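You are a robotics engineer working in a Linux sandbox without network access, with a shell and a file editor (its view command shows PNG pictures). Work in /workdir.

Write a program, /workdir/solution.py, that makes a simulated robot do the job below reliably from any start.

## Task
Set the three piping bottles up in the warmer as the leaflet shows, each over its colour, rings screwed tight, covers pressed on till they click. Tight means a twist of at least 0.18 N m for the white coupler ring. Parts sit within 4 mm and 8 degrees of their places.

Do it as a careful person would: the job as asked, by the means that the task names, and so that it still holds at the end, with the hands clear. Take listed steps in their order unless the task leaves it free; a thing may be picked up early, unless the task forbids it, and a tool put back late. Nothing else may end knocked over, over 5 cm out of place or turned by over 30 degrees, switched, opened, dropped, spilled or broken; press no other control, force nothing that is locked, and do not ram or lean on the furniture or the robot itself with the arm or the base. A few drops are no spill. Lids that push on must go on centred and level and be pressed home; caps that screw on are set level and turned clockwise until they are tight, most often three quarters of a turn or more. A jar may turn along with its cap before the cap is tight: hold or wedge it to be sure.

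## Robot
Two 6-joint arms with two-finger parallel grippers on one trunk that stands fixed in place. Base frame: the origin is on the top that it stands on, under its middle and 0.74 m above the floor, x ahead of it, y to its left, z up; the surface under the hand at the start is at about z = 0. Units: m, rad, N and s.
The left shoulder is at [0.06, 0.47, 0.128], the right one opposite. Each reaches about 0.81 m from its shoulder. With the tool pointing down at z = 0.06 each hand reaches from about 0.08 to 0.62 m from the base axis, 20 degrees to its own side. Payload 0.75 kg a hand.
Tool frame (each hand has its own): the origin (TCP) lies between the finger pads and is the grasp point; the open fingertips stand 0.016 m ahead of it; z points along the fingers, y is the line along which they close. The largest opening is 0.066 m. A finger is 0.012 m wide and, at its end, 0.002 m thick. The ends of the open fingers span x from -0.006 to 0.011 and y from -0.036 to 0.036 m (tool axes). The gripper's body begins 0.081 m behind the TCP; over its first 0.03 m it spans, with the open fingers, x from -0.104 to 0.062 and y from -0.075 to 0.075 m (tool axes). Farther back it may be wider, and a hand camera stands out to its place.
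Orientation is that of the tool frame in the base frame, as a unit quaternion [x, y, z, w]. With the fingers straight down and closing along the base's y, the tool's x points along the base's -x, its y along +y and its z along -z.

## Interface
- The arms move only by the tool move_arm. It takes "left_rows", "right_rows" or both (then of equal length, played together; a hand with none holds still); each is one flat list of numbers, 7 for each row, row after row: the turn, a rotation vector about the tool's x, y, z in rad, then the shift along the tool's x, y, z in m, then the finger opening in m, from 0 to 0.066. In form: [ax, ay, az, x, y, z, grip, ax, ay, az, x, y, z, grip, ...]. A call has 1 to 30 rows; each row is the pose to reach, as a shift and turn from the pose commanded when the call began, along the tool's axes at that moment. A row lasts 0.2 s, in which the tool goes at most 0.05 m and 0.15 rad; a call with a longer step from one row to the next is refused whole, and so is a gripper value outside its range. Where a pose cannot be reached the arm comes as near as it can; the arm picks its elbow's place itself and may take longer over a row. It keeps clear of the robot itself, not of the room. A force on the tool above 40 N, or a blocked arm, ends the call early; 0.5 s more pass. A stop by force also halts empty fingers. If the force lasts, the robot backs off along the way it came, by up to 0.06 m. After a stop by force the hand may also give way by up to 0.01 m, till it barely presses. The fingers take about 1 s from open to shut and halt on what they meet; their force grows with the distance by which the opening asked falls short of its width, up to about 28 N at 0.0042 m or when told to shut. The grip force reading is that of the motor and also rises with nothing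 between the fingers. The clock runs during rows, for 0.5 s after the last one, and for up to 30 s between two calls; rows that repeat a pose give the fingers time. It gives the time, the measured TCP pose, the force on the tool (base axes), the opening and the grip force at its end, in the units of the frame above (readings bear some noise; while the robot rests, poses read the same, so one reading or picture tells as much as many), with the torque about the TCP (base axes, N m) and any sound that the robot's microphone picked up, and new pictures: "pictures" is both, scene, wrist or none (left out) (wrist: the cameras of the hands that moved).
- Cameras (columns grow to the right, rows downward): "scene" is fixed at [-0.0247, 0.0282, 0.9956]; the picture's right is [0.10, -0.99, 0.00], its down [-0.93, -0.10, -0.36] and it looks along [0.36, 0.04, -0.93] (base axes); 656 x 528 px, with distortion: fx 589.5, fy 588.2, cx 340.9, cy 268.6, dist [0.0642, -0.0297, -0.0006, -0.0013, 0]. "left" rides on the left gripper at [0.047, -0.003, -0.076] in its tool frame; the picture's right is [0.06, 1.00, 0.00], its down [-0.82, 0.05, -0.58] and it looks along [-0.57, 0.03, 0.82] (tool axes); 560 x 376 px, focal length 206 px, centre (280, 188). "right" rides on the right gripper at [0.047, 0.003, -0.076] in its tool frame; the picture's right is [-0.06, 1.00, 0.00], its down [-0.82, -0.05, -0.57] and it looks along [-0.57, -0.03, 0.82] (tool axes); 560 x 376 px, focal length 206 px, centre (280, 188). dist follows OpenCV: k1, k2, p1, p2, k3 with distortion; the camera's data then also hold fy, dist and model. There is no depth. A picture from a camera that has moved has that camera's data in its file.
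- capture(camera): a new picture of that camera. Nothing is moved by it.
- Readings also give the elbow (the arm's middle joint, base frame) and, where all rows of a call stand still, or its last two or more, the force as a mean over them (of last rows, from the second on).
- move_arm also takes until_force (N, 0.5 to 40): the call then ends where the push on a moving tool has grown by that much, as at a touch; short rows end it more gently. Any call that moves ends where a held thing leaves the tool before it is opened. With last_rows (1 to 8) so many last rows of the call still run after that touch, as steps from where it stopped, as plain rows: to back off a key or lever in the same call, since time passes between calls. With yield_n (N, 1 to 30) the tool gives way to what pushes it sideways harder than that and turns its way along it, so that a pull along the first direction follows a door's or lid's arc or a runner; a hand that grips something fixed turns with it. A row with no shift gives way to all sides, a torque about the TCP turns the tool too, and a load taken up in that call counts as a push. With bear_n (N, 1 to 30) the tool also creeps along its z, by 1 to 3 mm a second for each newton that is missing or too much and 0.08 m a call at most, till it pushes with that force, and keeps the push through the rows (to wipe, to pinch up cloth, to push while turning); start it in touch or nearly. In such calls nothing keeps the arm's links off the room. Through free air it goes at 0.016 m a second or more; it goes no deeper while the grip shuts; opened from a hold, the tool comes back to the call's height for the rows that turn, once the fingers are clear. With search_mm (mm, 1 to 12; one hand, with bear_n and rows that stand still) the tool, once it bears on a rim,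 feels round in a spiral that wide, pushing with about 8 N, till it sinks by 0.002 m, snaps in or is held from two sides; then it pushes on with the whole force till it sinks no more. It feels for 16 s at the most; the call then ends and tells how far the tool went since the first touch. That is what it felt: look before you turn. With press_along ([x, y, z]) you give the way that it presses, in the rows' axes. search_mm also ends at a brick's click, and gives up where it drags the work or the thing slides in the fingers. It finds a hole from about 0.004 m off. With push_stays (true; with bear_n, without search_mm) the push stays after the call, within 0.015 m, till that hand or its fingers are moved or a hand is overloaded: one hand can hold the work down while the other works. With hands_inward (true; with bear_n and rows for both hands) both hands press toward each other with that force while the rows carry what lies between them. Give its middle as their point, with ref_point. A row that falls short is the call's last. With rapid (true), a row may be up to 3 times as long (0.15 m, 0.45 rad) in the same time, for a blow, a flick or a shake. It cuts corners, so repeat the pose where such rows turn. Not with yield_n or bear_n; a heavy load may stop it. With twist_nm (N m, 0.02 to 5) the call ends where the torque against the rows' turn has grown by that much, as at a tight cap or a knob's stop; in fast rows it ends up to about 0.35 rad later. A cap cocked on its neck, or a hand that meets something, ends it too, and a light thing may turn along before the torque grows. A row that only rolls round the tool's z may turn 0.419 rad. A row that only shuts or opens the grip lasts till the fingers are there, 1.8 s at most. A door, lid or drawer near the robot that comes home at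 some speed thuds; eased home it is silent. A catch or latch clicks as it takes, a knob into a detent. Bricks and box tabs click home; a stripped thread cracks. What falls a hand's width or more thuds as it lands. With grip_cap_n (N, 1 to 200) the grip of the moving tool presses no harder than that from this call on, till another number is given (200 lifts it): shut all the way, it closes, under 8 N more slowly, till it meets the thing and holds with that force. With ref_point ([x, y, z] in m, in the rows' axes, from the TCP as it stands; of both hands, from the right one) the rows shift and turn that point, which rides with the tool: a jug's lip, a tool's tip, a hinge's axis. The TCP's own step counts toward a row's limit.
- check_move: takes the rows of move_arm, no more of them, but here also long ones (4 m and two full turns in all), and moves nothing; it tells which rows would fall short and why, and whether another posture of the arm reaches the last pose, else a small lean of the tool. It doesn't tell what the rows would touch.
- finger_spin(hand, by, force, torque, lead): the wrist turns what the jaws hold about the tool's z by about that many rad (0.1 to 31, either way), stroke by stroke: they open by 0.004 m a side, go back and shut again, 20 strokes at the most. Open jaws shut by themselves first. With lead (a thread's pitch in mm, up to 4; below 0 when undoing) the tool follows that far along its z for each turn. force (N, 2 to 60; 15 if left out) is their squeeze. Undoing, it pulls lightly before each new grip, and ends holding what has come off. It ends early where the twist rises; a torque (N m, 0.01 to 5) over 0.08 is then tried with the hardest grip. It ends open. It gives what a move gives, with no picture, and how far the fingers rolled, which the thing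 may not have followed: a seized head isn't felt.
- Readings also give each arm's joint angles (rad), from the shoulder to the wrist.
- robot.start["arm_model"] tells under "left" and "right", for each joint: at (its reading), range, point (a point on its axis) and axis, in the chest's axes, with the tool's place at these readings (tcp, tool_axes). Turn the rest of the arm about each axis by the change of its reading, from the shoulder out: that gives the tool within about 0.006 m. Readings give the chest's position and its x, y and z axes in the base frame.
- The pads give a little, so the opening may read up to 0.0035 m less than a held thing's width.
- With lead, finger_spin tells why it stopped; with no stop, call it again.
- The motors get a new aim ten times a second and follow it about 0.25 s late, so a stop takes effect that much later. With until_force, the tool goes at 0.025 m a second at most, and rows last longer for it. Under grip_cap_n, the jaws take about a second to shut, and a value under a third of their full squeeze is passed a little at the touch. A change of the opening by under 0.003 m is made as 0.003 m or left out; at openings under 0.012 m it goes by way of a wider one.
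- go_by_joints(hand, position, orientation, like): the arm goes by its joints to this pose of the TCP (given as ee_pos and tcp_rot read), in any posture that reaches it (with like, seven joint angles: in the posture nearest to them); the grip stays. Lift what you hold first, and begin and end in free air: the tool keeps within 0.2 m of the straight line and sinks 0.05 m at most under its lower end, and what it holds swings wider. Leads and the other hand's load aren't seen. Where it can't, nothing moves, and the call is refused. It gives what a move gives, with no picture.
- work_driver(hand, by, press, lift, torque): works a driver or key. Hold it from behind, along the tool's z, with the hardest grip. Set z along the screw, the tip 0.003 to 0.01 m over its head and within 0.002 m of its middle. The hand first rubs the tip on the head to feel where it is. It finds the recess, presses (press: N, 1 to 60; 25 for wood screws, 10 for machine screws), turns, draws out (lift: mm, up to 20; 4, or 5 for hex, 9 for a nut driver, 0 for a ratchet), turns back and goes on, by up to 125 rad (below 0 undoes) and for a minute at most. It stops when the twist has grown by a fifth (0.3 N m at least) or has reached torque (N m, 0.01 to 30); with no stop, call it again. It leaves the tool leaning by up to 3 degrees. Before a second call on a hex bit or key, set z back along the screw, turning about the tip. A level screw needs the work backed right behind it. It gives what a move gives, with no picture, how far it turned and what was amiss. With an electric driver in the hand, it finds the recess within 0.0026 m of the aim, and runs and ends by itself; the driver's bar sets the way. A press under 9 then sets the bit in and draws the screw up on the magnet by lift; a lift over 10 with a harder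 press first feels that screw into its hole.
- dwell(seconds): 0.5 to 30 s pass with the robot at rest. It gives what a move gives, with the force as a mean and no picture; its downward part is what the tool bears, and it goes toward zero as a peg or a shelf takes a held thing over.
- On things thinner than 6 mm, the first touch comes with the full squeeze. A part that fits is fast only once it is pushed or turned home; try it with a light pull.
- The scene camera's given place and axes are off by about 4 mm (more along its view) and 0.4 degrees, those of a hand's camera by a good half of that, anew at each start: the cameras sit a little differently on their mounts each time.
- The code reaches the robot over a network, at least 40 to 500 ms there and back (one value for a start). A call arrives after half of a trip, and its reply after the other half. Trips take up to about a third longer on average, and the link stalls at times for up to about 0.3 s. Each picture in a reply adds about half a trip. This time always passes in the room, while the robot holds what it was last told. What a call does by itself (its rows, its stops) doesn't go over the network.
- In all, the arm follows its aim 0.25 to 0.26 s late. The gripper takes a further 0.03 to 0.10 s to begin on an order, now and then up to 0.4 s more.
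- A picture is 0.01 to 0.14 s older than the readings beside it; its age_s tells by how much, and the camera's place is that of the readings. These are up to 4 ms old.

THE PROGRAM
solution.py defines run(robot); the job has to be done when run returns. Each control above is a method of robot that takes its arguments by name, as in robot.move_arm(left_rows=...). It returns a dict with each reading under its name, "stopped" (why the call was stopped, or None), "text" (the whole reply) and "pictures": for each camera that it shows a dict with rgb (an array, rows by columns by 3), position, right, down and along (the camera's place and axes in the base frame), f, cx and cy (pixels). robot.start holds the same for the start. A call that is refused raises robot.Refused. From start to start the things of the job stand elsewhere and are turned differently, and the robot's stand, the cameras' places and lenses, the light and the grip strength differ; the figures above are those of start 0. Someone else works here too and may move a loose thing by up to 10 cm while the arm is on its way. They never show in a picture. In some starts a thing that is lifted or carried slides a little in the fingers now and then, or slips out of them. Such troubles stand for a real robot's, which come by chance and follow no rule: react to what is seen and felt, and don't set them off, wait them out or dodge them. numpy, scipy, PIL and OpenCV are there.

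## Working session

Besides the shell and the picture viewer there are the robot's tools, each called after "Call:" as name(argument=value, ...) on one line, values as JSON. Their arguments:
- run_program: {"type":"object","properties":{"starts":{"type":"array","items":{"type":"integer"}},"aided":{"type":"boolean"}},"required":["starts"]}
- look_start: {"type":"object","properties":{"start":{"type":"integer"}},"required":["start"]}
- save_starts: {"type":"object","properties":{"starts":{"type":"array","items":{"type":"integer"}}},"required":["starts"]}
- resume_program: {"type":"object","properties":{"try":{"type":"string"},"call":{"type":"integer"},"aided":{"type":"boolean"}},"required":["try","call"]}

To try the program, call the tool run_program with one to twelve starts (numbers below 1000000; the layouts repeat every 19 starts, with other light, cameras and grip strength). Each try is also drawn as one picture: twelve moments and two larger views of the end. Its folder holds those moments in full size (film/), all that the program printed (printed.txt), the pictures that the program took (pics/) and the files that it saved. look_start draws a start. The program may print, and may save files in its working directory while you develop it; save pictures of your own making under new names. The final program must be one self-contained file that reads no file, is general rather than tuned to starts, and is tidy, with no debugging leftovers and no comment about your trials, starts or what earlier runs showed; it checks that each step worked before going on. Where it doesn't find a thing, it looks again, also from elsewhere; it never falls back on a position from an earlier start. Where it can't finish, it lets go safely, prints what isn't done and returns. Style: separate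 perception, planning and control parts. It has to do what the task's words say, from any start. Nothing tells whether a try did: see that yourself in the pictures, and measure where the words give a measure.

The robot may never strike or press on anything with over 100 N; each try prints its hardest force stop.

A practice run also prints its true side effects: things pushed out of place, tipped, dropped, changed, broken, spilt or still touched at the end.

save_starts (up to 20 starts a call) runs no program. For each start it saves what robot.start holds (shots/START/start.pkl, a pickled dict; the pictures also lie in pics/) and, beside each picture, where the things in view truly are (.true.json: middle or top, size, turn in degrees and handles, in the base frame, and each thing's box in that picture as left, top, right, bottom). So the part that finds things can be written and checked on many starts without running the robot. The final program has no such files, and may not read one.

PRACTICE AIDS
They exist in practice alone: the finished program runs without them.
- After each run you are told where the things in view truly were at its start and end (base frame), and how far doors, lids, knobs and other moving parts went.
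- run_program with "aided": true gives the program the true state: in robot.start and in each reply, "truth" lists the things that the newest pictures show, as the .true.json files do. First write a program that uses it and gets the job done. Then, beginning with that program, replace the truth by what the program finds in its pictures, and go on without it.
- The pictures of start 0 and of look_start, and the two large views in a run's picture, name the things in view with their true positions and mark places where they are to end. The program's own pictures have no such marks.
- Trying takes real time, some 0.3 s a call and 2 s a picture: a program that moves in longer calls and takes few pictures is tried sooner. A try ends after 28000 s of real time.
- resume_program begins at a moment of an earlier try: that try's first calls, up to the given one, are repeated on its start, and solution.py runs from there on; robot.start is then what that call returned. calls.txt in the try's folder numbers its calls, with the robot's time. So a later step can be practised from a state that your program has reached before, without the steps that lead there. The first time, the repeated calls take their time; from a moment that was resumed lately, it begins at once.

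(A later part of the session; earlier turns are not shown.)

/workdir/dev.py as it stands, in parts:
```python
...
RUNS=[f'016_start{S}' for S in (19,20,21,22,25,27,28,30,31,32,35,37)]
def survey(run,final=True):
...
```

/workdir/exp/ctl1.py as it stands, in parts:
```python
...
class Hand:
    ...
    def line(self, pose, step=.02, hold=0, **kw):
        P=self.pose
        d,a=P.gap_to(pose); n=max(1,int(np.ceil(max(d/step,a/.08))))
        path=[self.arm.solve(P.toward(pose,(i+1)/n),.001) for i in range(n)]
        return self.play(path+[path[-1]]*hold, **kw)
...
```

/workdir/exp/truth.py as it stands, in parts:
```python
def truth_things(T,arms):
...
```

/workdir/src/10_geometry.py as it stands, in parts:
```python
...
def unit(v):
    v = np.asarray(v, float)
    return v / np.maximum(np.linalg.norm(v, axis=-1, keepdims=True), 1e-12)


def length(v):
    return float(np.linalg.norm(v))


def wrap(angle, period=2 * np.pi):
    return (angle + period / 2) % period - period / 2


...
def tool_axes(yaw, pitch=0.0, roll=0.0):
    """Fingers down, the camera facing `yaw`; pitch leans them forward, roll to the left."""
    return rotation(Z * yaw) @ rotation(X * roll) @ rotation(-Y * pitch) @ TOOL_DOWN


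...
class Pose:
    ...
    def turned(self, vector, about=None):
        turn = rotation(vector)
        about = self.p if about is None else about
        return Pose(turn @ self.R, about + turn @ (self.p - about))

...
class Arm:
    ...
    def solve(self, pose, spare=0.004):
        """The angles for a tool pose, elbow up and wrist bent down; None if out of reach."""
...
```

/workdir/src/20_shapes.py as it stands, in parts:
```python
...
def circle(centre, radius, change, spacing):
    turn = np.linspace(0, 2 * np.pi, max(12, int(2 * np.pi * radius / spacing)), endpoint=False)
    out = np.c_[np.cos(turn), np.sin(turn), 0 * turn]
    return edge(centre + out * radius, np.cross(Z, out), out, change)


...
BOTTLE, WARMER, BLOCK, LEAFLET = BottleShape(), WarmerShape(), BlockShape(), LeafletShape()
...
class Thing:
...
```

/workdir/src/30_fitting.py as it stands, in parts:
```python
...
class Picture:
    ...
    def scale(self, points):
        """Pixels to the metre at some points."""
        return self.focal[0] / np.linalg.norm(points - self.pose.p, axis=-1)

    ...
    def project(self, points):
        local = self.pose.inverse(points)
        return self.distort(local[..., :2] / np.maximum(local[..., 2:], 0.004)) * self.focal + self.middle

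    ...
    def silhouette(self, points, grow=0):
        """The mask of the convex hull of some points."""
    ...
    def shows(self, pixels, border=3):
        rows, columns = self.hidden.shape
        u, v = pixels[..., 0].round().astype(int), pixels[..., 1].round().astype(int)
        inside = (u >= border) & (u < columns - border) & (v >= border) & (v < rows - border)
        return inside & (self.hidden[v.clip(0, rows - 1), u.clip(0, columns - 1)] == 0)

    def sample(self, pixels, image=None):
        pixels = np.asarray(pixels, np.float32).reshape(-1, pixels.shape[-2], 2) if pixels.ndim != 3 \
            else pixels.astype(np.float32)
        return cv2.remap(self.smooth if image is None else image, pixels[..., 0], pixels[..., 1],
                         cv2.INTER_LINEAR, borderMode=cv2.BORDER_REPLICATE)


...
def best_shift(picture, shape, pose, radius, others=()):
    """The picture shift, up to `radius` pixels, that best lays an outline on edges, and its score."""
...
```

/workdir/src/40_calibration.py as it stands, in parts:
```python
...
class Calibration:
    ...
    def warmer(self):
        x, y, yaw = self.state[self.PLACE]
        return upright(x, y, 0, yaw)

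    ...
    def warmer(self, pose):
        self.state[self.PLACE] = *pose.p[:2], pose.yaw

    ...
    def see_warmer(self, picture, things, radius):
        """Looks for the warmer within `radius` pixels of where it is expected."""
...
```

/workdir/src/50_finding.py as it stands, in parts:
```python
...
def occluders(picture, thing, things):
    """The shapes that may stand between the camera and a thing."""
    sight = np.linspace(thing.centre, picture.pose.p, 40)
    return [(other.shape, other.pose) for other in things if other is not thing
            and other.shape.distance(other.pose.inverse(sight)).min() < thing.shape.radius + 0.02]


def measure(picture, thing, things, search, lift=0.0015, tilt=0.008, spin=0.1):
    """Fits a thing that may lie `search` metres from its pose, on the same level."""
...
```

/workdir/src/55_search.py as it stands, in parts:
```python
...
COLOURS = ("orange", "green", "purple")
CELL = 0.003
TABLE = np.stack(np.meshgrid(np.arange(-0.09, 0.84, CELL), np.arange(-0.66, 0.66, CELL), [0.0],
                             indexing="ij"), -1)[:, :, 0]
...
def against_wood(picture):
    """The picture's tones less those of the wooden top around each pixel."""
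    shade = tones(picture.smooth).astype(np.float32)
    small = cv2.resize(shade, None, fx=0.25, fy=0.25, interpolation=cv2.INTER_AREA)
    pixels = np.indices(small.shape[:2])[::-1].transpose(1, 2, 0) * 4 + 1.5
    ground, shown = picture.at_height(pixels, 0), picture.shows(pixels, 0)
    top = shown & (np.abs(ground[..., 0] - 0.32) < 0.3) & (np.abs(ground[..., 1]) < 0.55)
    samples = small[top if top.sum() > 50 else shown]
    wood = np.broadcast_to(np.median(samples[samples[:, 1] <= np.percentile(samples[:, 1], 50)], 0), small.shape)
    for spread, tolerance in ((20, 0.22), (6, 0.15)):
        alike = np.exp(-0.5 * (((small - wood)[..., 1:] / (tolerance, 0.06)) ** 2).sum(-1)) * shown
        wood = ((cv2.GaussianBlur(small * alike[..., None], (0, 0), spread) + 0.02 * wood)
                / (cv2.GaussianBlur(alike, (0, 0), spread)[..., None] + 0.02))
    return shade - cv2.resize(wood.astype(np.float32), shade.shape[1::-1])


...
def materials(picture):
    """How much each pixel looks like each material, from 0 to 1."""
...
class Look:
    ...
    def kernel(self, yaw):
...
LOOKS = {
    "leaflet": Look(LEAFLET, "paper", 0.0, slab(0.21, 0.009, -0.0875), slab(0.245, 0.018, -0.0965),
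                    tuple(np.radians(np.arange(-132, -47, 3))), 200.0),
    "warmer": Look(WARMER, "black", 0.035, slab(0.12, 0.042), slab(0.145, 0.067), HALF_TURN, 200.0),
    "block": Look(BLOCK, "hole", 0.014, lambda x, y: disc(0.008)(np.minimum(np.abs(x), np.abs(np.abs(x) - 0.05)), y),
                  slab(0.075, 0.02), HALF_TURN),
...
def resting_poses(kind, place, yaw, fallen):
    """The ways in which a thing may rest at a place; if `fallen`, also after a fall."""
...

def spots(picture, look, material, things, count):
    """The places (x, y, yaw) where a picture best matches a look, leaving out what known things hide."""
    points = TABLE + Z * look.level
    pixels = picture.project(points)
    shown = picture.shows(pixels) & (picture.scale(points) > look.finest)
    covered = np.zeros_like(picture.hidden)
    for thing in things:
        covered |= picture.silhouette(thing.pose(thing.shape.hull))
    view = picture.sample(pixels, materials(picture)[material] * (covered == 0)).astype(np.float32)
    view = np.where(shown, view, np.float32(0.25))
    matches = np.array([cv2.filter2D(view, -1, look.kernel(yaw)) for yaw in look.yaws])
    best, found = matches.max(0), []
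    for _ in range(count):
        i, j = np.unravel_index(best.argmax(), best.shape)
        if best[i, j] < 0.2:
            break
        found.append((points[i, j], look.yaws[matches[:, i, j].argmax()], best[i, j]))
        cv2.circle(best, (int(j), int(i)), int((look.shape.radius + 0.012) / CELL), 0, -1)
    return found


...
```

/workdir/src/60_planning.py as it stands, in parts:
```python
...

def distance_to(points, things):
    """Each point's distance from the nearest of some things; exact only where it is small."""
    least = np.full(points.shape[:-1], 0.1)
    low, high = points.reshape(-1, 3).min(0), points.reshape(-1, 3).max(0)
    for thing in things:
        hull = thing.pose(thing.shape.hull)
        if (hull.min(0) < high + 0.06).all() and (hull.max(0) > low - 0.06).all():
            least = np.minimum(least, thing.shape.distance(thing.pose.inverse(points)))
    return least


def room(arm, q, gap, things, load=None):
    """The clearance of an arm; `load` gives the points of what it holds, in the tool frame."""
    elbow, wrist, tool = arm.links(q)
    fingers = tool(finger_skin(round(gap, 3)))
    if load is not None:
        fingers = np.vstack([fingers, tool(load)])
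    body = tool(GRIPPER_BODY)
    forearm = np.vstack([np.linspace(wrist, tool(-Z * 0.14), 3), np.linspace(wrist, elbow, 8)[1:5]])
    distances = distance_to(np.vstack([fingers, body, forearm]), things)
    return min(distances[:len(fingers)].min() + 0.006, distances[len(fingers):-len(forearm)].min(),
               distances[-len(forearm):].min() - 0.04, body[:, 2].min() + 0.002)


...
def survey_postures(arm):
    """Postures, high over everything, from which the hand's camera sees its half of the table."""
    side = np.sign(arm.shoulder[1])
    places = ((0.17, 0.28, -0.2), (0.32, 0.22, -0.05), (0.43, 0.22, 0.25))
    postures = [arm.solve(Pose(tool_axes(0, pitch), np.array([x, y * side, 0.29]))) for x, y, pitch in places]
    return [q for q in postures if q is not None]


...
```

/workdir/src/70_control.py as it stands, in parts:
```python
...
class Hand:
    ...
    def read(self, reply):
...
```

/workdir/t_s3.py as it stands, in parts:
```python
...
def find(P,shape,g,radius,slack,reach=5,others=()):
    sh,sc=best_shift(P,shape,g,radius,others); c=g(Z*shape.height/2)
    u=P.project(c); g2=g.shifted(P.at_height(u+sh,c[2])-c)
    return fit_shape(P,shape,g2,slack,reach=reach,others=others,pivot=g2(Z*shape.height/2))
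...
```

```bash
cd /workdir; cat exp/e9.py exp/e10.py exp/e11.py exp/e12.py; cat t_plan.py
```

```text
def run(robot):
  try:
    J=restore(robot,'011_start4'); h=J.hands['left']; A={'left':h.arm}
    rings=[t for t in J.things if t.kind=='ring']
    for k,t in enumerate(rings[:2]):
        b=J.stacks[k][0]; goal=lambda: upright(*b.pose.p[:2],.0935)
        plan=plan_transfer(A,t,goal(),J.things,J.stacks[k],liking=lambda q:.3*(q[5]+2)**2)
        hold=J.take(t,plan); J.go(h,plan.give.above,t,hold,look=True)
        T=J.hover(t,plan,hold,goal,(.05,.026),tol=.001)
        def rep(n):
            T=J.see_warmer(h,8,[(t.shape,h.pose@hold)]); f=measure_held(h.picture(),RING,h.pose,hold); trace_fit('held ring',f,h.pose@hold,RING)
            print(n,((T@hold).p-goal().p)*1e3,h.reply['left_contact_force'],h.reply['left_ft_torque'],'q6 %.2f'%h.q[5],'lag6 %.0f'%((h.command-h.reading)[5]*1e3),h.reply['stopped'],h.reply['text'].split('clock')[0],h.reply['text'].split('chest axes')[1][50:]); return T
        h.glide(h.pose.shifted(-Z*.015),step=.004,look=True,touching=True); rep('d1')
        h.glide(h.pose.shifted(-Z*.014),step=.003,look=True,touching=True,until_force=6); T=rep('d2')
        if k==0:
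            for i in range(2):
                r=robot.finger_spin(hand='left',by=9.,lead=2.,torque=.25); h.read(r); h.command=h.reading; h.opening=h.gap; trace_call(h,{}); rep('spin')
        else:
            c=(h.pose@hold).p; P=h.pose
            for i in range(8):
                path=[h.arm.solve(P.turned(-Z*.125*(4*i+j+1),c).shifted(-Z*(.003+.0002*i))) for j in range(4)]
                if any(q is None for q in path): break
                h.follow(path,touching=True,look=True,twist_nm=.25); rep('turn')
                if h.reply['stopped']: break
        h.grip(.052,look=True); t.pose=goal(); h.glide(h.pose.shifted(Z*.05),look=True); T=J.see_warmer(h,8); P=h.picture(); P.pose=T@J.cal.mount('left')
        f=measure(P,t,J.things,.004,lift=.004,tilt=.03,spin=.001); trace_fit('ring',f,t.pose,RING); J.stacks[k].append(t)
    J.store()
  finally: save()

def tr(h,names):
    return [(t['name'].split()[-1],t['centre'],t['yaw'],t['tilt']) for t in h.reply.get('truth',[]) if any(n in t['name'] for n in names) and (t['centre'][2]>.05 or 'warmer' in t['name'])]
def onto(J,h,t,tool):
    h.opening=.054; J.go(h,h.arm.solve(tool.shifted(Z*.05)),look=True)
    for dz in (.025,0,0):
        T=J.see_warmer(h,8); h.glide(tool.shifted(Z*dz)@T.inverse@h.pose,look=True)
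    h.grip(0,look=True)
def run(robot):
  try:
    J=restore(robot,'012_start4'); h=J.hands['left']; a=h.arm
    # ring 1: leaned strokes
    t=J.stacks[1][2]; c=J.cal.warmer(Z*.1085)
    yaw0=np.arctan2(*(c-a.shoulder)[1::-1])
    done=False
    for stroke in range(7):
        R=tool_axes(yaw0+1.0,np.radians(24)); onto(J,h,t,Pose(R,c-R@[0,0,.010]))
        P=h.pose; cc=P([0,0,.010])
        print('gripped',tr(h,['ring','green','warmer'])[-3:])
        for i in range(2):
            path=[a.solve(P.turned(-Z*.1*(10*i+j+1),cc).shifted(-Z*.003*.1*(10*i+j+1)/6.28)) for j in range(10)]
            h.follow(path,touching=True,look=True,twist_nm=.25)
            print(' ',h.reply['left_contact_force'],h.reply['left_ft_torque'],'turned %.2f'%rotation_vector(h.pose.R@P.R.T)[2],(h.command-h.reading)*1e3,(h.reply['stopped'] or '')[:60],tr(h,['ring','green'])[-2:])
            if h.reply['stopped']: done=True; break
        c=c-Z*.001
        h.grip(.054); h.glide(h.pose.shifted(Z*.04))
        if done: break
    # ring 0: torque-angle curve
    t=J.stacks[0][2]; c=J.cal.warmer([-.075,0,.103]); R=tool_axes(yaw0+1.0); onto(J,h,t,Pose(R,c-R@[0,0,.010]))
    cmd=h.command.copy()
    for i in range(22):
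        cmd=cmd+np.array([0,0,0,0,0,.03 if i<16 else .1]); h.send([cmd,cmd],look=True)
        print(i,h.reply['left_ft_torque'],'q6 %.3f'%h.reading[5],'lag %.0f'%((h.command-h.reading)[5]*1e3),[x[2] for x in tr(h,['ring','orange','warmer'])],{k:v for k,v in h.reply.items() if not k.startswith(('left','right','chest')) and k not in('text','clock','pictures','truth')})
    h.grip(.054); h.glide(h.pose.shifted(Z*.04))
    J.store()
  finally: save()

def tr(h,names):
    return [(t['name'].split()[-1],t['centre'],t['yaw'],t['tilt']) for t in h.reply.get('truth',[]) if any(n in t['name'] for n in names) and (t['centre'][2]>.05 or 'warmer' in t['name'])]
def extra(h): return {k:v for k,v in h.reply.items() if not k.startswith(('left','right','chest')) and k not in('text','clock','pictures','truth')}
def run(robot):
  try:
    J=restore(robot,'013_start4')
    covers=sorted([t for t in J.things if t.kind=='cover'],key=lambda t:-t.pose.p[1])
    for k,side in enumerate(('left','right')):
        h=J.hands[side]; t=covers[k]
        if side=='right':
            J.go(J.hands['left'],parked(J.hands['left'].arm)); J.calibrate('right')
        b=J.stacks[k][0]; goal=lambda: upright(*J.cal.warmer(X*(k-1)*.075)[:2],.117)
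        plan=plan_transfer({side:h.arm},t,goal(),J.things,J.stacks[k])
        if plan is None: t=covers[2]; plan=plan_transfer({side:h.arm},t,goal(),J.things,J.stacks[k])
        print('plan',np.degrees(np.arccos(-plan.take.tool.R[2,2])),np.degrees(np.arccos(-plan.give.tool.R[2,2])),plan.hold.R[:,2])
        hold=J.take(t,plan); print(tr(h,['cover'])); J.go(h,plan.give.above,t,hold,look=True)
        T=J.hover(t,plan,hold,goal,(.05,.03),tol=.001); print(tr(h,['cover']))
        h.glide(h.pose.shifted(-Z*.018),step=.004,look=True,touching=True); print(tr(h,['cover']))
        if k==0:
            P=h.arm.pose(h.command)
            for i in range(14):
                cmd=h.arm.solve(P.shifted(-Z*.002*(i+1))); h.send([cmd,cmd],look=True)
                print(i,h.pose.p*1e3,h.reply[side+'_contact_force'],tr(h,['cover']),extra(h))
                if h.reply[side+'_contact_force'][2]>24 or len(extra(h))>1: break
        h.grip(.036,look=True); print('released',tr(h,['cover'])); h.glide(h.pose.shifted(Z*.05),look=True); t.pose=goal(); J.stacks[k].append(t)
        print(tr(h,['cover']))
    J.go(h,parked(h.arm)); h=J.hands['left']; side='left'; a=h.arm; c=J.cal.warmer(Z*.143); yaw0=np.arctan2(*(c-a.shoulder)[1::-1])
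    R=tool_axes(yaw0); tool=Pose(R,c-R@[.003,0,.016]); h.opening=0.; J.go(h,a.solve(tool.shifted(Z*.05)),look=True)
    for dz in (.025,.015,.015):
        T=J.see_warmer(h,8); h.glide(tool.shifted(Z*dz)@T.inverse@h.pose,look=True)
    P=h.arm.pose(h.command)
    for i in range(20):
        cmd=h.arm.solve(P.shifted(-Z*(.006+.002*(i+1)))); h.send([cmd,cmd],look=True)
        print(i,h.pose.p*1e3,h.reply[side+'_contact_force'],tr(h,['cover'])[-1:],extra(h))
        if h.reply[side+'_contact_force'][2]>32 or len(extra(h))>1: break
    h.glide(h.pose.shifted(Z*.05),look=True); print(tr(h,['cover']))
    J.store()
  finally: save()

def run(robot):
  try:
    J=Job(robot); rng=np.random.default_rng(2)
    J.go(J.hands['right'],parked(J.hands['right'].arm))
    for s in SIDES:
        h=J.hands[s]; Q=[]
        for g in (.04,.066): h.grip(g,look=True); J.see_fingers(h)
        for _ in range(50000):
            R=rotation(Z*rng.uniform(-np.pi,np.pi))@tool_axes(0,rng.uniform(-.8,1.1),rng.uniform(-.5,.5))
            look=R@unit([-.25,0,.95]); p=J.warmer.centre-look*rng.uniform(.18,.3)-R@[.047,0,-.075]
            if p[2]<.13: continue
            q=h.arm.solve(Pose(R,p),.01)
            if q is None or abs(q[5])>2.8 or abs(q[3])>2 or q[4]<.3 or room(h.arm,q,.066,J.things)<.04: continue
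            Q.append(q)
            if len(Q)==34: break
        q=h.q
        while Q:
            Q.sort(key=lambda x:-np.abs(x-q).max()); q=Q.pop()
            try: J.go(h,q,look=True)
            except TypeError: continue
            state=J.cal.spread.copy(); J.see_warmer(h); J.cal.spread=J.cal.spread+state*.1
        J.go(h,parked(h.arm))
  finally: save()
from dev import *
for S in range(19):
    st,A,T=world(S); W=[t for t in T if t.kind=='warmer'][0].pose; t0=time.time(); line=''
    def fmt(p): return '%s%+d/%+d:%.1f'%(p.side[0],np.degrees(np.arcsin(-p.take.tool.R[2,0])),np.degrees(np.arcsin(-p.give.tool.R[2,0])),p.cost) if p else '----'
    B=[]
    for k,c in enumerate(('orange','green','purple')):
        b=[t for t in T if t.colour==c][0]; g=W@upright((k-1)*.075,0,.016); p=plan_transfer(A,b,g,T); line+=fmt(p)+' '; b.pose=g; B.append([b])
    for kind,z in (('tip',.102),('ring',.096),('cover',.121)):
        line+='| '
        for k,t in enumerate([t for t in T if t.kind==kind]):
            g=W@upright((k-1)*.075,0,z); p=plan_transfer(A,t,g,T,B[k]); line+=fmt(p)+' '; t.pose=g; B[k].append(t)
    print(S,line,'%.1fs'%(time.time()-t0))
```

```bash
cd /workdir; python3 - <<'E'
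s=open('src/55_search.py').read()
a=s.index('def spots(')
s=s[:a]+'''def unobstructed(picture, things):
    """Which pixels show neither the fingers nor a known thing."""
    covered = picture.hidden.copy()
    for thing in things:
        covered |= picture.silhouette(thing.pose(thing.shape.hull), int(0.003 * picture.scale(thing.centre)))
    return covered == 0


def spots(picture, look, material, free, floor, count):
    """The places and yaws at which the free part of a picture best matches a look, with the match."""
    points = TABLE + Z * (floor + look.level)
    pixels = picture.project(points)
    shown = picture.shows(pixels) & (picture.scale(points) > look.finest)
    view = picture.sample(pixels, materials(picture)[material] * free)
    view = np.where(shown, view, 0.25).astype(np.float32)
    matches = np.array([cv2.filter2D(view, -1, look.kernel(yaw)) for yaw in look.yaws])
    best, found = matches.max(0), []
    for _ in range(count):
        i, j = np.unravel_index(best.argmax(), best.shape)
        if best[i, j] < 0.3:
            break
        found.append((TABLE[i, j] + Z * floor, look.yaws[matches[:, i, j].argmax()], best[i, j]))
        cv2.circle(best, (int(j), int(i)), int((look.shape.radius + 0.012) / CELL), 0, -1)
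    return found


def likeness(picture, thing):
    """The share of a thing's silhouette that is of its material."""
    inside = (picture.silhouette(thing.pose(thing.shape.hull)) > 0) & (picture.hidden == 0)
    values = materials(picture)[thing.colour or LOOKS[thing.kind].material][inside]
    return values.mean() if len(values) > 10 else 0.0


def examine(picture, kind, colour, place, yaw, things, fallen):
    """Fits a thing, in the best of its resting poses, to what a picture shows at a place."""
    spin = 0.001 if kind in ("ring", "tip") and not fallen else 0.15
    options = [Thing(kind, LOOKS[kind].shape, pose, colour) for pose in resting_poses(kind, place, yaw, fallen)]
    others, radius = occluders(picture, options[0], things), max(3.0, 0.008 * picture.scale(place))
    options.sort(key=lambda thing: -best_shift(picture, thing.shape, thing.pose, radius, others)[1])
    fit = max((measure(picture, thing, things, 0.01, spin=spin) for thing in options[:3]), key=lambda f: f.score)
    return Thing(kind, LOOKS[kind].shape, fit.pose, colour), fit.score


@dataclass
class Find:
    thing: Thing
    quality: float
    picture: Picture


def search(pictures, kind, things, count=1, colour="", fallen=False, floor=0.0, tolerance=0.026):
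    """Up to `count` things of a kind, besides those known, that the pictures agree on; best first."""
    look, finds = LOOKS[kind], []
    free = {picture: unobstructed(picture, things) for picture in pictures}
    for picture in pictures:
        for place, yaw, match in spots(picture, look, colour or look.material, free[picture], floor, count + 2):
            if distance_to(place[None] + Z * look.level, things)[0] > 0.004:
                thing, score = examine(picture, kind, colour, place, yaw, things, fallen)
                finds.append(Find(thing, match * score, picture))
    finds = sorted((find for find in finds if find.quality > 0.2),
                   key=lambda find: -find.quality ** 2 * find.picture.scale(find.thing.centre))
    ranked = []
    while finds:
        thing = finds[0].thing
        alike = [length(find.thing.centre - thing.centre) < tolerance for find in finds]
        hits = {find.picture: find.quality for find in list(itertools.compress(finds, alike))[::-1]}
        finds = [find for find, same in zip(finds, alike) if not same]
        misses = sum(in_plain_view(picture, free[picture], thing) for picture in pictures if picture not in hits)
        support = sum(quality - 0.15 for quality in hits.values()) - 0.12 * misses
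        thing.debug = (round(support, 2), len(hits), misses, round(max(hits.values()), 2))  #dev
        if support > 0.15 and max(hits.values()) > 0.33:
            ranked.append((support, thing))
    return [thing for _, thing in sorted(ranked, key=lambda pair: -pair[0])[:count]]


def in_plain_view(picture, free, thing):
    pixels = picture.project(thing.pose(thing.shape.hull))
    if not picture.shows(pixels).all() or picture.scale(thing.centre) < 1.1 * LOOKS[thing.kind].finest:
        return False
    return bool(free[tuple(pixels.round().astype(int).T[::-1])].all())


def read_labels(pictures, warmer, things):
    """The warmer's pose with its labels on the -y side and their colours along x; None if unclear."""
    label = np.array([(x, -WARMER.half[1], z) for x in np.linspace(-0.018, 0.018, 9) for z in np.linspace(0.02, 0.04, 6)])
    readings = []
    for pose in (warmer.pose, warmer.pose.turned(Z * np.pi)):
        seen = np.zeros((3, len(COLOURS)))
        for picture, slot in itertools.product(pictures, range(3)):
            points = pose(label + X * (slot - 1) * WARMER.pitch)
            pixels = picture.project(points)
            facing = -unit(picture.pose.p - points.mean(0)) @ pose.R[:, 1]
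            if facing > 0.15 and picture.shows(pixels).all():
                free = unobstructed(picture, [thing for thing in things if thing.kind == "bottle"])
                shares = np.array([picture.sample(pixels, materials(picture)[colour] * free).mean()
                                   for colour in COLOURS])
                seen[slot] += facing * picture.scale(points[0]) / 500 * shares
        for order in itertools.permutations(range(3)):
            readings.append((np.sqrt(seen[range(3), order]).sum(), pose, [COLOURS[k] for k in order]))
    readings.sort(key=lambda reading: -reading[0])
    read_labels.debug = [round(r[0], 2) for r in readings[:3]]  #dev
    return readings[0][1:] if readings[0][0] > readings[1][0] + 0.4 else None
'''
open('src/55_search.py','w').write(s)
s=open('src/60_planning.py').read()
a=s.index('def distance_to'); b=s.index('def room(')
dt=s[a:b]; s=s[:a]+s[b:]
s=s.replace('''    places = ((0.17, 0.28, -0.2), (0.32, 0.22, -0.05), (0.43, 0.22, 0.25))
    postures = [arm.solve(Pose(tool_axes(0, pitch), np.array([x, y * side, 0.29]))) for x, y, pitch in places]
''','''    places = ((0.26, 0.18, 0.0, -0.4), (0.38, 0.30, 1.0, -0.3), (0.34, 0.26, 1.57, -0.45))
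    postures = [arm.solve(Pose(tool_axes(-inward * side, pitch), np.array([x, y * side, 0.29])))
                for x, y, inward, pitch in places]
''')
open('src/60_planning.py','w').write(s)
s=open('src/20_shapes.py').read()
s+='\n\n'+dt.rstrip()+'\n'
open('src/20_shapes.py','w').write(s)
E
cat > t_f.py <<'E'
from dev import *
def rep(found,T,kind):
    s=''
    for f in found:
        t=min([t for t in T if t.kind==kind and t.colour==f.colour],key=lambda t:length(t.centre-f.centre)); per={'bottle':90,'cover':180,'warmer':180,'block':180}.get(kind,360)
        ang=lambda p: np.arctan2(p.R[1,2],p.R[0,2]) if kind=='cover' else p.yaw
        s+=' %.0fmm%s%s'%(length((f.centre-t.centre)[:2])*1e3,'' if kind in('tip','ring') else '/%.0f'%wrap(np.degrees(ang(f.pose)-ang(t.pose)),per),f.debug[:1] if length((f.centre-t.centre)[:2])<.02 else f.debug)
    return kind[:4]+s.replace('np.float32','').replace('np.float64','').replace('((','(').replace('),)',')')+' | '
mode=sys.argv[1]
for run in RUNS[int(sys.argv[2])::2]:
    cal,scene,pics,T=survey(run,final=False); t0=time.time()
    V={'all':[scene]+pics[:6],'scene':[scene],'wrist':pics[:6]}[mode]
    K=truth_things([],cal.arms); line=''
    for kind in('leaflet','warmer'):
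        f=search(V,kind,K,tolerance=.05); line+=rep(f,T,kind); K+=f
    W=K[-1]; cal.warmer=W.pose
    for P in pics[:6]: cal.see_warmer(P,[],35)
    cal.solve(); W.pose=cal.warmer
    for P in pics: cal.place(P)
    for c in COLOURS: f=search(V,'bottle',K,colour=c,tolerance=.04); line+=rep(f,T,'bottle')[4:-3]; K+=f
    for P in pics[6:]: cal.place(P); cal.see_warmer(P,K[-3:],25); cal.solve()
    W.pose=cal.warmer
    for P in pics: cal.place(P)
    if mode!='scene': V=V+pics[6:]
    r=read_labels(V,W,K); line+=' L%s %s '%(read_labels.debug,r and (''.join(c[0] for c in r[1]),round(wrap(r[0].yaw-[t for t in T if t.kind=='warmer'][0].pose.yaw),2)))
    for kind in('block','ring','cover','tip'):
        f=search(V,kind,K,1 if kind=='block' else 4); line+=rep(f,T,kind); K+=f[:3]
    print(run[-2:],line.replace('np.float32','').replace('np.float64',''),'%.0fs'%(time.time()-t0),flush=True)
E
export OMP_NUM_THREADS=1; (python3 t_f.py all 0 > /tmp/a.txt 2>&1 &) ; python3 t_f.py all 1 ; sleep 8; cat /tmp/a.txt
```

```text
20 leaf 9mm/0(2.06) | warm 16mm/0(1.29) |  4mm/0(1.37) 6mm/-2(2.12) 8mm/1(1.04) L[(3.85), (2.13), (1.36)] ('ogp', 0.01) bloc 8mm/1(1.21) | ring 4mm(3.68) 8mm(2.01) 7mm(1.8) | cove 4mm/1(4.06) 10mm/2(2.98) 8mm/-2(1.4) | tip 6mm(3.23) 7mm(2.0) 9mm(1.7) |  22s
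22 leaf 17mm/0(2.57) | warm 11mm/-0(0.72) |  8mm/3(1.16) 6mm/3(1.03) 13mm/1(1.28) L[(3.87), (1.96), (1.46)] ('ogp', 0.01) bloc 5mm/0(1.36) | ring 7mm(3.86) 9mm(2.66) 5mm(1.89) | cove 3mm/4(4.43) 5mm/2(2.28) 11mm/-2(1.84) | tip 5mm(2.87) 4mm(2.28) 5mm(1.07) |  24s
27 leaf 17mm/0(1.93) | warm 16mm/0(0.67) |  19mm/5(1.09) 16mm/2(0.75) 6mm/-2(1.09) L[(3.26), (1.63), (1.37)] ('ogp', 0.01) bloc 2mm/0(0.96) | ring 2mm(1.5) 2mm(1.0) 3mm(1.0) | cove 6mm/-4(3.45) 2mm/1(2.7) 18mm/-1(2.19) | tip 2mm(3.41) 3mm(2.35) 3mm(2.29) |  25s
30 leaf 12mm/5(2.42) | warm 7mm/5(0.72) |  4mm/-1(1.4) 1mm/1(0.84) 4mm/3(0.5) L[(4.5), (2.54), (1.71)] ('ogp', -0.0) bloc 5mm/0(1.4) | ring 1mm(6.31) 5mm(4.06) 4mm(1.29) | cove 7mm/-1(4.39) 4mm/2(4.1) 6mm/-0(2.71) | tip 4mm(2.52) 3mm(1.89) 5mm(1.05) 270mm(0.23), 1, 0, (0.38)) |  21s
32 leaf 12mm/-0(2.06) | warm 12mm/-0(0.95) |  27mm/-11(0.27), 1, 1, (0.54)) 12mm/1(0.41) 13mm/-3(1.23) L[(4.41), (2.37), (1.51)] ('ogp', -0.02) bloc 9mm/-1(1.64) | ring 9mm(5.09) 13mm(1.56) 12mm(1.25) 162mm(0.24), 1, 1, (0.51)) | cove 8mm/-1(4.69) 9mm/-2(3.48) 11mm/0(3.0) 351mm/34(0.19), 1, 0, (0.34)) | tip 11mm(2.25) 5mm(1.93) 7mm(1.55) |  24s
37 leaf 5mm/-0(2.44) | warm 5mm/-0(1.22) |  10mm/-25(0.68) 4mm/-1(1.05) 8mm/-2(1.8) L[(4.59), (2.42), (1.73)] ('ogp', -0.0) bloc 9mm/0(1.8) | ring 11mm(4.92) 8mm(4.75) 5mm(1.86) | cove 10mm/-1(2.88) 8mm/-1(1.61) 7mm/-1(1.33) | tip 8mm(4.25) 4mm(1.01) 7mm(1.01) |  20s
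19 leaf 2mm/-1(2.41) | warm 3mm/0(1.45) |  3mm/0(0.51) 3mm/4(1.42) 4mm/2(1.61) L[(3.58), (1.79), (1.16)] ('ogp', -0.0) bloc 3mm/-0(1.58) | ring 1mm(4.25) 2mm(2.84) 4mm(2.01) | cove 2mm/-0(2.6) 3mm/1(2.46) 3mm/-3(1.05) | tip 2mm(4.66) 1mm(3.74) 4mm(3.49) |  24s
21 leaf 4mm/0(2.83) | warm 4mm/-1(1.09) |  19mm/-5(1.84) 20mm/0(1.42) 16mm/-2(0.72) L[(1.42), (0.69), (0.56)] ('ogp', -0.0) bloc 3mm/0(1.06) | ring 2mm(2.0) 4mm(1.77) 3mm(1.05) 385mm(0.33), 2, 0, (0.35)) | cove 4mm/4(3.62) 4mm/1(3.0) 3mm/4(1.04) | tip 5mm(2.08) 3mm(1.21) 3mm(0.63) |  25s
25 leaf 4mm/0(2.68) | warm 6mm/0(1.45) |  22mm/-8(0.48), 2, 0, (0.42)) 6mm/2(1.02) 9mm/-2(0.77) L[(2.6), (1.3), (1.3)] ('ogp', -0.0) bloc 3mm/2(1.02) | ring 6mm(4.9) 5mm(2.98) 4mm(2.48) | cove 3mm/2(4.28) 5mm/0(2.6) 4mm/-4(1.02) | tip 4mm(2.23) 3mm(1.39) 5mm(0.57) |  20s
28 leaf 13mm/-1(2.11) | warm 9mm/-0(0.47) |  6mm/-4(0.7) 10mm/-1(0.65) 9mm/-3(0.69) L[(4.47), (2.41), (1.56)] ('ogp', -0.0) bloc 2mm/0(2.31) | ring 2mm(5.52) 3mm(5.07) 3mm(3.41) | cove 2mm/1(6.43) 0mm/-0(5.25) 1mm/-0(5.04) | tip 2mm(3.77) 2mm(2.41) 2mm(1.83) |  23s
31 leaf 5mm/3(2.23) | warm 11mm/2(1.38) |  2mm/1(0.57) 6mm/-7(1.44) 0mm/2(0.78) L[(6.41), (3.49), (2.3)] ('ogp', -0.01) bloc 4mm/-1(0.86) | ring 5mm(2.19) 4mm(1.91) 4mm(1.31) | cove 3mm/0(4.22) 3mm/-0(3.79) 3mm/-2(3.5) | tip 2mm(2.31) 1mm(0.32) 2mm(0.32) |  21s
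35 leaf 7mm/-0(2.35) | warm 6mm/-1(0.65) |  4mm/-3(0.67) 12mm/3(1.33) 10mm/1(1.31) L[(4.61), (2.32), (1.63)] ('ogp', -0.0) bloc 8mm/0(2.35) | ring 5mm(4.54) 10mm(4.42) 7mm(1.1) | cove 9mm/2(4.8) 9mm/0(2.7) 9mm/2(1.72) | tip 10mm(4.24) 9mm(2.89) 8mm(1.24) |  21s
```

```bash
cd /workdir; export OMP_NUM_THREADS=1; sed -i "s/0,.016); p=/0,.014); p=/; s/('tip',.102),('ring',.096),('cover',.121)/('tip',.0995),('ring',.0995),('cover',.119)/" t_plan.py; python3 t_plan.py; cat runs/013_start4/printed.txt | cut -c1-170 | head -24
```

```text
0 l+0/+0:0.1 l+0/+0:0.1 l+12/+11:0.3 | l+0/+0:0.0 l+24/+23:0.3 r+24/+23:0.6 | l-12/-11:0.3 r+45/+44:2.3 l+12/+11:0.1 | l-35/+54:1.4 r-35/+54:1.4 r+24/-64:1.5  3.6s
1 l+0/+0:0.1 l+0/+0:0.3 l+0/+0:0.2 | l+24/+24:0.3 l+0/+0:0.0 r+24/+24:0.3 | l+0/+0:0.0 l+35/+35:0.7 r+24/+24:0.3 | r-35/+54:3.4 r-24/+64:3.1 r+24/-64:1.7  5.2s
2 l+0/+0:0.1 l+0/+0:0.2 l+0/+0:0.1 | l+0/+0:0.0 l+11/+12:0.1 | r+45/+44:1.2 l+45/+44:1.9 l+0/+0:0.0 | l+24/-64:1.4 r-24/+64:3.6 l-24/+64:1.5  2.7s
3 l+0/+0:0.1 l+12/+12:0.4 l+12/+12:0.3 | r+35/+35:0.8 r+24/+24:0.6 l+24/+24:0.5 | r+34/+35:0.8 l+0/+0:0.0 l-12/-12:0.6 | r+24/-64:1.6 ---- r-35/+55:1.4  3.2s
4 l+0/+0:0.2 l+0/+0:0.1 l+0/+0:0.2 | l+0/+0:0.0 l+0/+0:0.0 l+24/+23:0.3 | l+0/+0:0.0 l+12/+11:0.1 l-12/-11:0.1 | r-24/+64:2.3 r-35/+54:1.4 l+45/-44:1.3  5.8s
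5 l+0/+0:0.1 r+24/+24:0.8 l+12/+12:0.3 | l-24/-24:0.4 r+24/+24:0.4 l-12/-12:0.4 | r+44/+45:1.8 r+24/+24:0.4 r+12/+12:0.1 | l-35/+55:2.4 r+24/-64:1.6 ----  5.4s
6 l+0/+0:0.1 l+0/+0:0.1 l+0/+0:0.1 | l+12/+12:0.1 l+0/+0:0.0 r+45/+45:1.3 | r+54/+55:4.3 l+0/+0:0.0 l+0/+0:0.0 | l+35/-55:1.4 r-24/+64:1.9 r-24/+64:1.4  2.9s
7 l+0/+0:0.1 l+0/+0:0.2 l+0/+0:0.2 | l+35/+35:0.6 l+45/+45:1.6 l+45/+45:1.1 | r+55/+55:4.2 l+0/+0:0.0 l+24/+24:0.3 | r+24/-64:2.7 r-35/+55:1.3 r+35/-55:1.5  2.9s
8 l+0/+0:0.1 l+0/+0:0.2 l+0/+0:0.2 | l+12/+11:0.1 l+0/+0:0.0 l+12/+11:0.1 | r+24/+23:0.5 r+35/+34:1.7 r+34/+34:2.1 | r+34/-54:1.5 ---- r-24/+64:3.5  3.0s
9 l+0/+0:0.1 l+0/+0:0.2 l+0/+0:0.2 | l+0/+0:0.0 r+0/+0:0.0 r+12/+12:0.1 | l+0/+0:0.1 l+11/+12:0.3 r+24/+24:0.4 | r-24/+64:1.6 r+34/-55:1.5 r-35/+55:1.4  3.8s
10 l+24/+24:0.8 l+12/+12:0.3 l+0/+0:0.1 | l+34/+35:0.7 l-12/-12:0.3 l+24/+24:0.3 | r+34/+35:0.8 r+35/+35:0.7 r+35/+35:0.9 | r-34/+55:1.4 r+35/-55:1.6 r-35/+55:1.3  2.8s
11 l+0/+0:0.1 l+0/+0:0.1 l+0/+0:0.1 | l-12/-12:0.2 r+24/+24:0.6 r+12/+12:0.1 | l+0/+0:0.1 r+24/+24:0.5 r+12/+12:0.1 | r-24/+64:1.6 l-35/+54:2.3 ----  2.7s
12 l+0/+0:0.2 l+0/+0:0.2 l+0/+0:0.2 | l+0/+0:0.0 l+34/+35:0.9 l+45/+45:1.6 | l+0/+0:0.0 r+55/+55:5.0 l+44/+45:2.1 | l+35/-54:1.3 l+45/-45:1.3 l+35/-55:1.2  2.7s
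13 l+0/+0:0.1 l+0/+0:0.1 l+24/+24:0.6 | r+24/+24:0.4 r+12/+12:0.1 r+0/+0:0.0 | r-34/-35:1.0 | ---- r+35/-55:1.5 r+24/-64:1.5  1.6s
14 l+0/+0:0.1 l+0/+0:0.2 r+12/+12:0.3 | r-12/-12:0.1 r+0/+0:0.0 r+23/+24:0.3 | l+0/+0:0.0 r+0/+0:0.0 r+12/+12:0.1 | r+35/-55:1.5 ---- l+24/-64:1.4  3.3s
15 l+0/+0:0.1 l+11/+12:0.3 l+24/+24:0.7 | r+12/+12:0.1 r+23/+24:0.3 l+24/+24:0.5 | r+24/+24:0.3 r+24/+24:0.4 r+24/+24:0.8 | r-24/+64:1.5 ---- r-24/+64:1.5  3.5s
16 l+0/+0:0.1 l+24/+24:0.6 l+35/+35:1.3 | r+11/+12:0.1 l+24/+24:0.3 r+35/+35:0.8 | l+23/+24:0.3 r-24/-24:0.5 l+23/+24:0.9 | l+35/-54:1.9 r+24/-64:1.6 r+24/-64:1.9  3.4s
17 l-12/-12:0.2 l+0/+0:0.1 l+0/+0:0.1 | l+12/+12:0.1 l+0/+0:0.0 r+44/+45:2.0 | l+24/+24:0.3 l+35/+35:0.8 l+35/+35:0.6 | r-24/+64:2.5 r-35/+55:1.1 r-35/+55:1.2  2.8s
18 l+0/+0:0.1 l+0/+0:0.1 l+12/+12:0.3 | r+35/+35:0.8 r+24/+24:0.5 r-11/-12:0.2 | l+0/+0:0.0 l+12/+12:0.1 r+0/+0:0.0 | r-35/+55:1.3 ---- r-35/+55:1.5  2.8s
gripped [('bottle', [0.252, 0.228, 0.06], 178.0, 0), ('ring', [0.327, 0.225, 0.102], 63.0, 0), ('ring', [0.252, 0.227, 0.107], -18.0, 0)]
  [2.7, -2.2, -0.1] [-0.06, -0.12, 0.0] turned -1.00 [ 5.6 -8.1  1.7 -7.4  2.   6.6]  [('ring', [0.327, 0.225, 0.102], 63.0, 0), ('ring', [0.252, 0.228, 0.107], -75.0, 0)
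  [-3.8, 5.3, 1.0] [0.01, -0.09, 0.09] turned -1.99 [  2.6  13.1 -12.8  -0.5   9.5  10. ]  [('ring', [0.327, 0.225, 0.102], 63.0, 0), ('ring', [0.253, 0.227, 0.106], -132
gripped [('bottle', [0.253, 0.228, 0.06], 175.0, 1), ('ring', [0.327, 0.225, 0.102], 63.0, 0), ('ring', [0.253, 0.227, 0.106], -132.0, 1)]
  [2.8, -2.5, 2.1] [0.18, 0.05, 0.03] turned -1.00 [ 2.8 -6.5  0.7 -6.9  2.5  4.3]  [('ring', [0.327, 0.225, 0.102], 63.0, 0), ('ring', [0.252, 0.228, 0.106], 171.0, 1)]
  [-4.4, 4.3, 3.4] [0.01, -0.09, 0.06] turned -1.99 [-0.4 11.2 -8.8 -4.1  7.8  9.8]  [('ring', [0.327, 0.225, 0.102], 63.0, 0), ('ring', [0.253, 0.227, 0.105], 114.0, 1)]
gripped [('bottle', [0.253, 0.229, 0.061], 177.0, 1), ('ring', [0.327, 0.225, 0.102], 63.0, 0), ('ring', [0.252, 0.23, 0.105], 117.0, 1)]
  [1.7, -4.8, 0.7] [0.12, 0.06, 0.04] turned -1.00 [  3.6 -10.7   5.5  -2.1  -0.4   3.7]  [('ring', [0.327, 0.225, 0.102], 63.0, 0), ('ring', [0.253, 0.23, 0.105], 59.0, 
  [-4.1, 1.3, 0.6] [-0.08, -0.26, 0.08] turned -2.00 [10.2  6.6 -4.1 -1.5  7.9  4.1]  [('ring', [0.327, 0.225, 0.102], 63.0, 0), ('ring', [0.254, 0.228, 0.104], 2.0, 1)]
gripped [('bottle', [0.252, 0.229, 0.06], 176.0, 1), ('ring', [0.327, 0.225, 0.102], 63.0, 0), ('ring', [0.252, 0.23, 0.104], 3.0, 1)]
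  [2.7, -2.3, 0.1] [0.17, 0.03, 0.03] turned -1.00 [-2.9 -8.2  2.4  6.3  6.6 -9.1]  [('ring', [0.327, 0.225, 0.102], 63.0, 0), ('ring', [0.253, 0.23, 0.104], -54.0, 2)]
  [-4.2, 1.9, -0.5] [-0.05, -0.23, 0.1] turned -2.00 [  1.4   9.5 -12.4  13.1  14.1 -10.9]  [('ring', [0.327, 0.225, 0.102], 63.0, 0), ('ring', [0.254, 0.228, 0.103], -11
gripped [('bottle', [0.252, 0.228, 0.06], 175.0, 0), ('ring', [0.327, 0.225, 0.102], 63.0, 0), ('ring', [0.252, 0.228, 0.103], -111.0, 0)]
  [2.1, -2.2, -0.2] [0.22, 0.02, 0.01] turned -1.00 [ 2.4 -8.4  0.3 -1.4  6.1 -0.8]  [('ring', [0.327, 0.225, 0.102], 63.0, 0), ('ring', [0.253, 0.229, 0.103], -169.0, 1)
  [3.4, -1.5, 1.1] [0.07, 0.12, -0.02] turned -1.43 [0. 0. 0. 0. 0. 0.] stopped in row 6 (left hand): the torque grew by the amount  [('ring', [0.327, 0.225, 0.102], 63.0
0 [0.08, 0.12, 0.04] q6 -0.803 lag 13 [178.0, 85.0, 62.0, 173.0] {'stopped': None}
1 [0.15, 0.19, 0.18] q6 -0.792 lag 32 [178.0, 84.0, 61.0, 173.0] {'stopped': None}
2 [0.26, 0.18, 0.39] q6 -0.780 lag 50 [178.0, 84.0, 61.0, 173.0] {'stopped': None}
3 [0.21, 0.09, 0.47] q6 -0.761 lag 61 [178.0, 84.0, 60.0, 173.0] {'stopped': None}
4 [0.26, 0.17, 0.49] q6 -0.735 lag 65 [178.0, 84.0, 59.0, 173.0] {'stopped': None}
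5 [-0.1, -0.14, 0.52] q6 -0.703 lag 63 [178.0, 84.0, 58.0, 173.0] {'stopped': None}
6 [-0.05, -0.13, 0.48] q6 -0.672 lag 62 [178.0, 84.0, 58.0, 173.0] {'stopped': None}
7 [0.25, 0.08, 0.35] q6 -0.627 lag 47 [178.0, 84.0, 57.0, 173.0] {'stopped': None}
8 [-0.08, -0.15, 0.38] q6 -0.600 lag 50 [178.0, 84.0, 57.0, 173.0] {'stopped': None}
```

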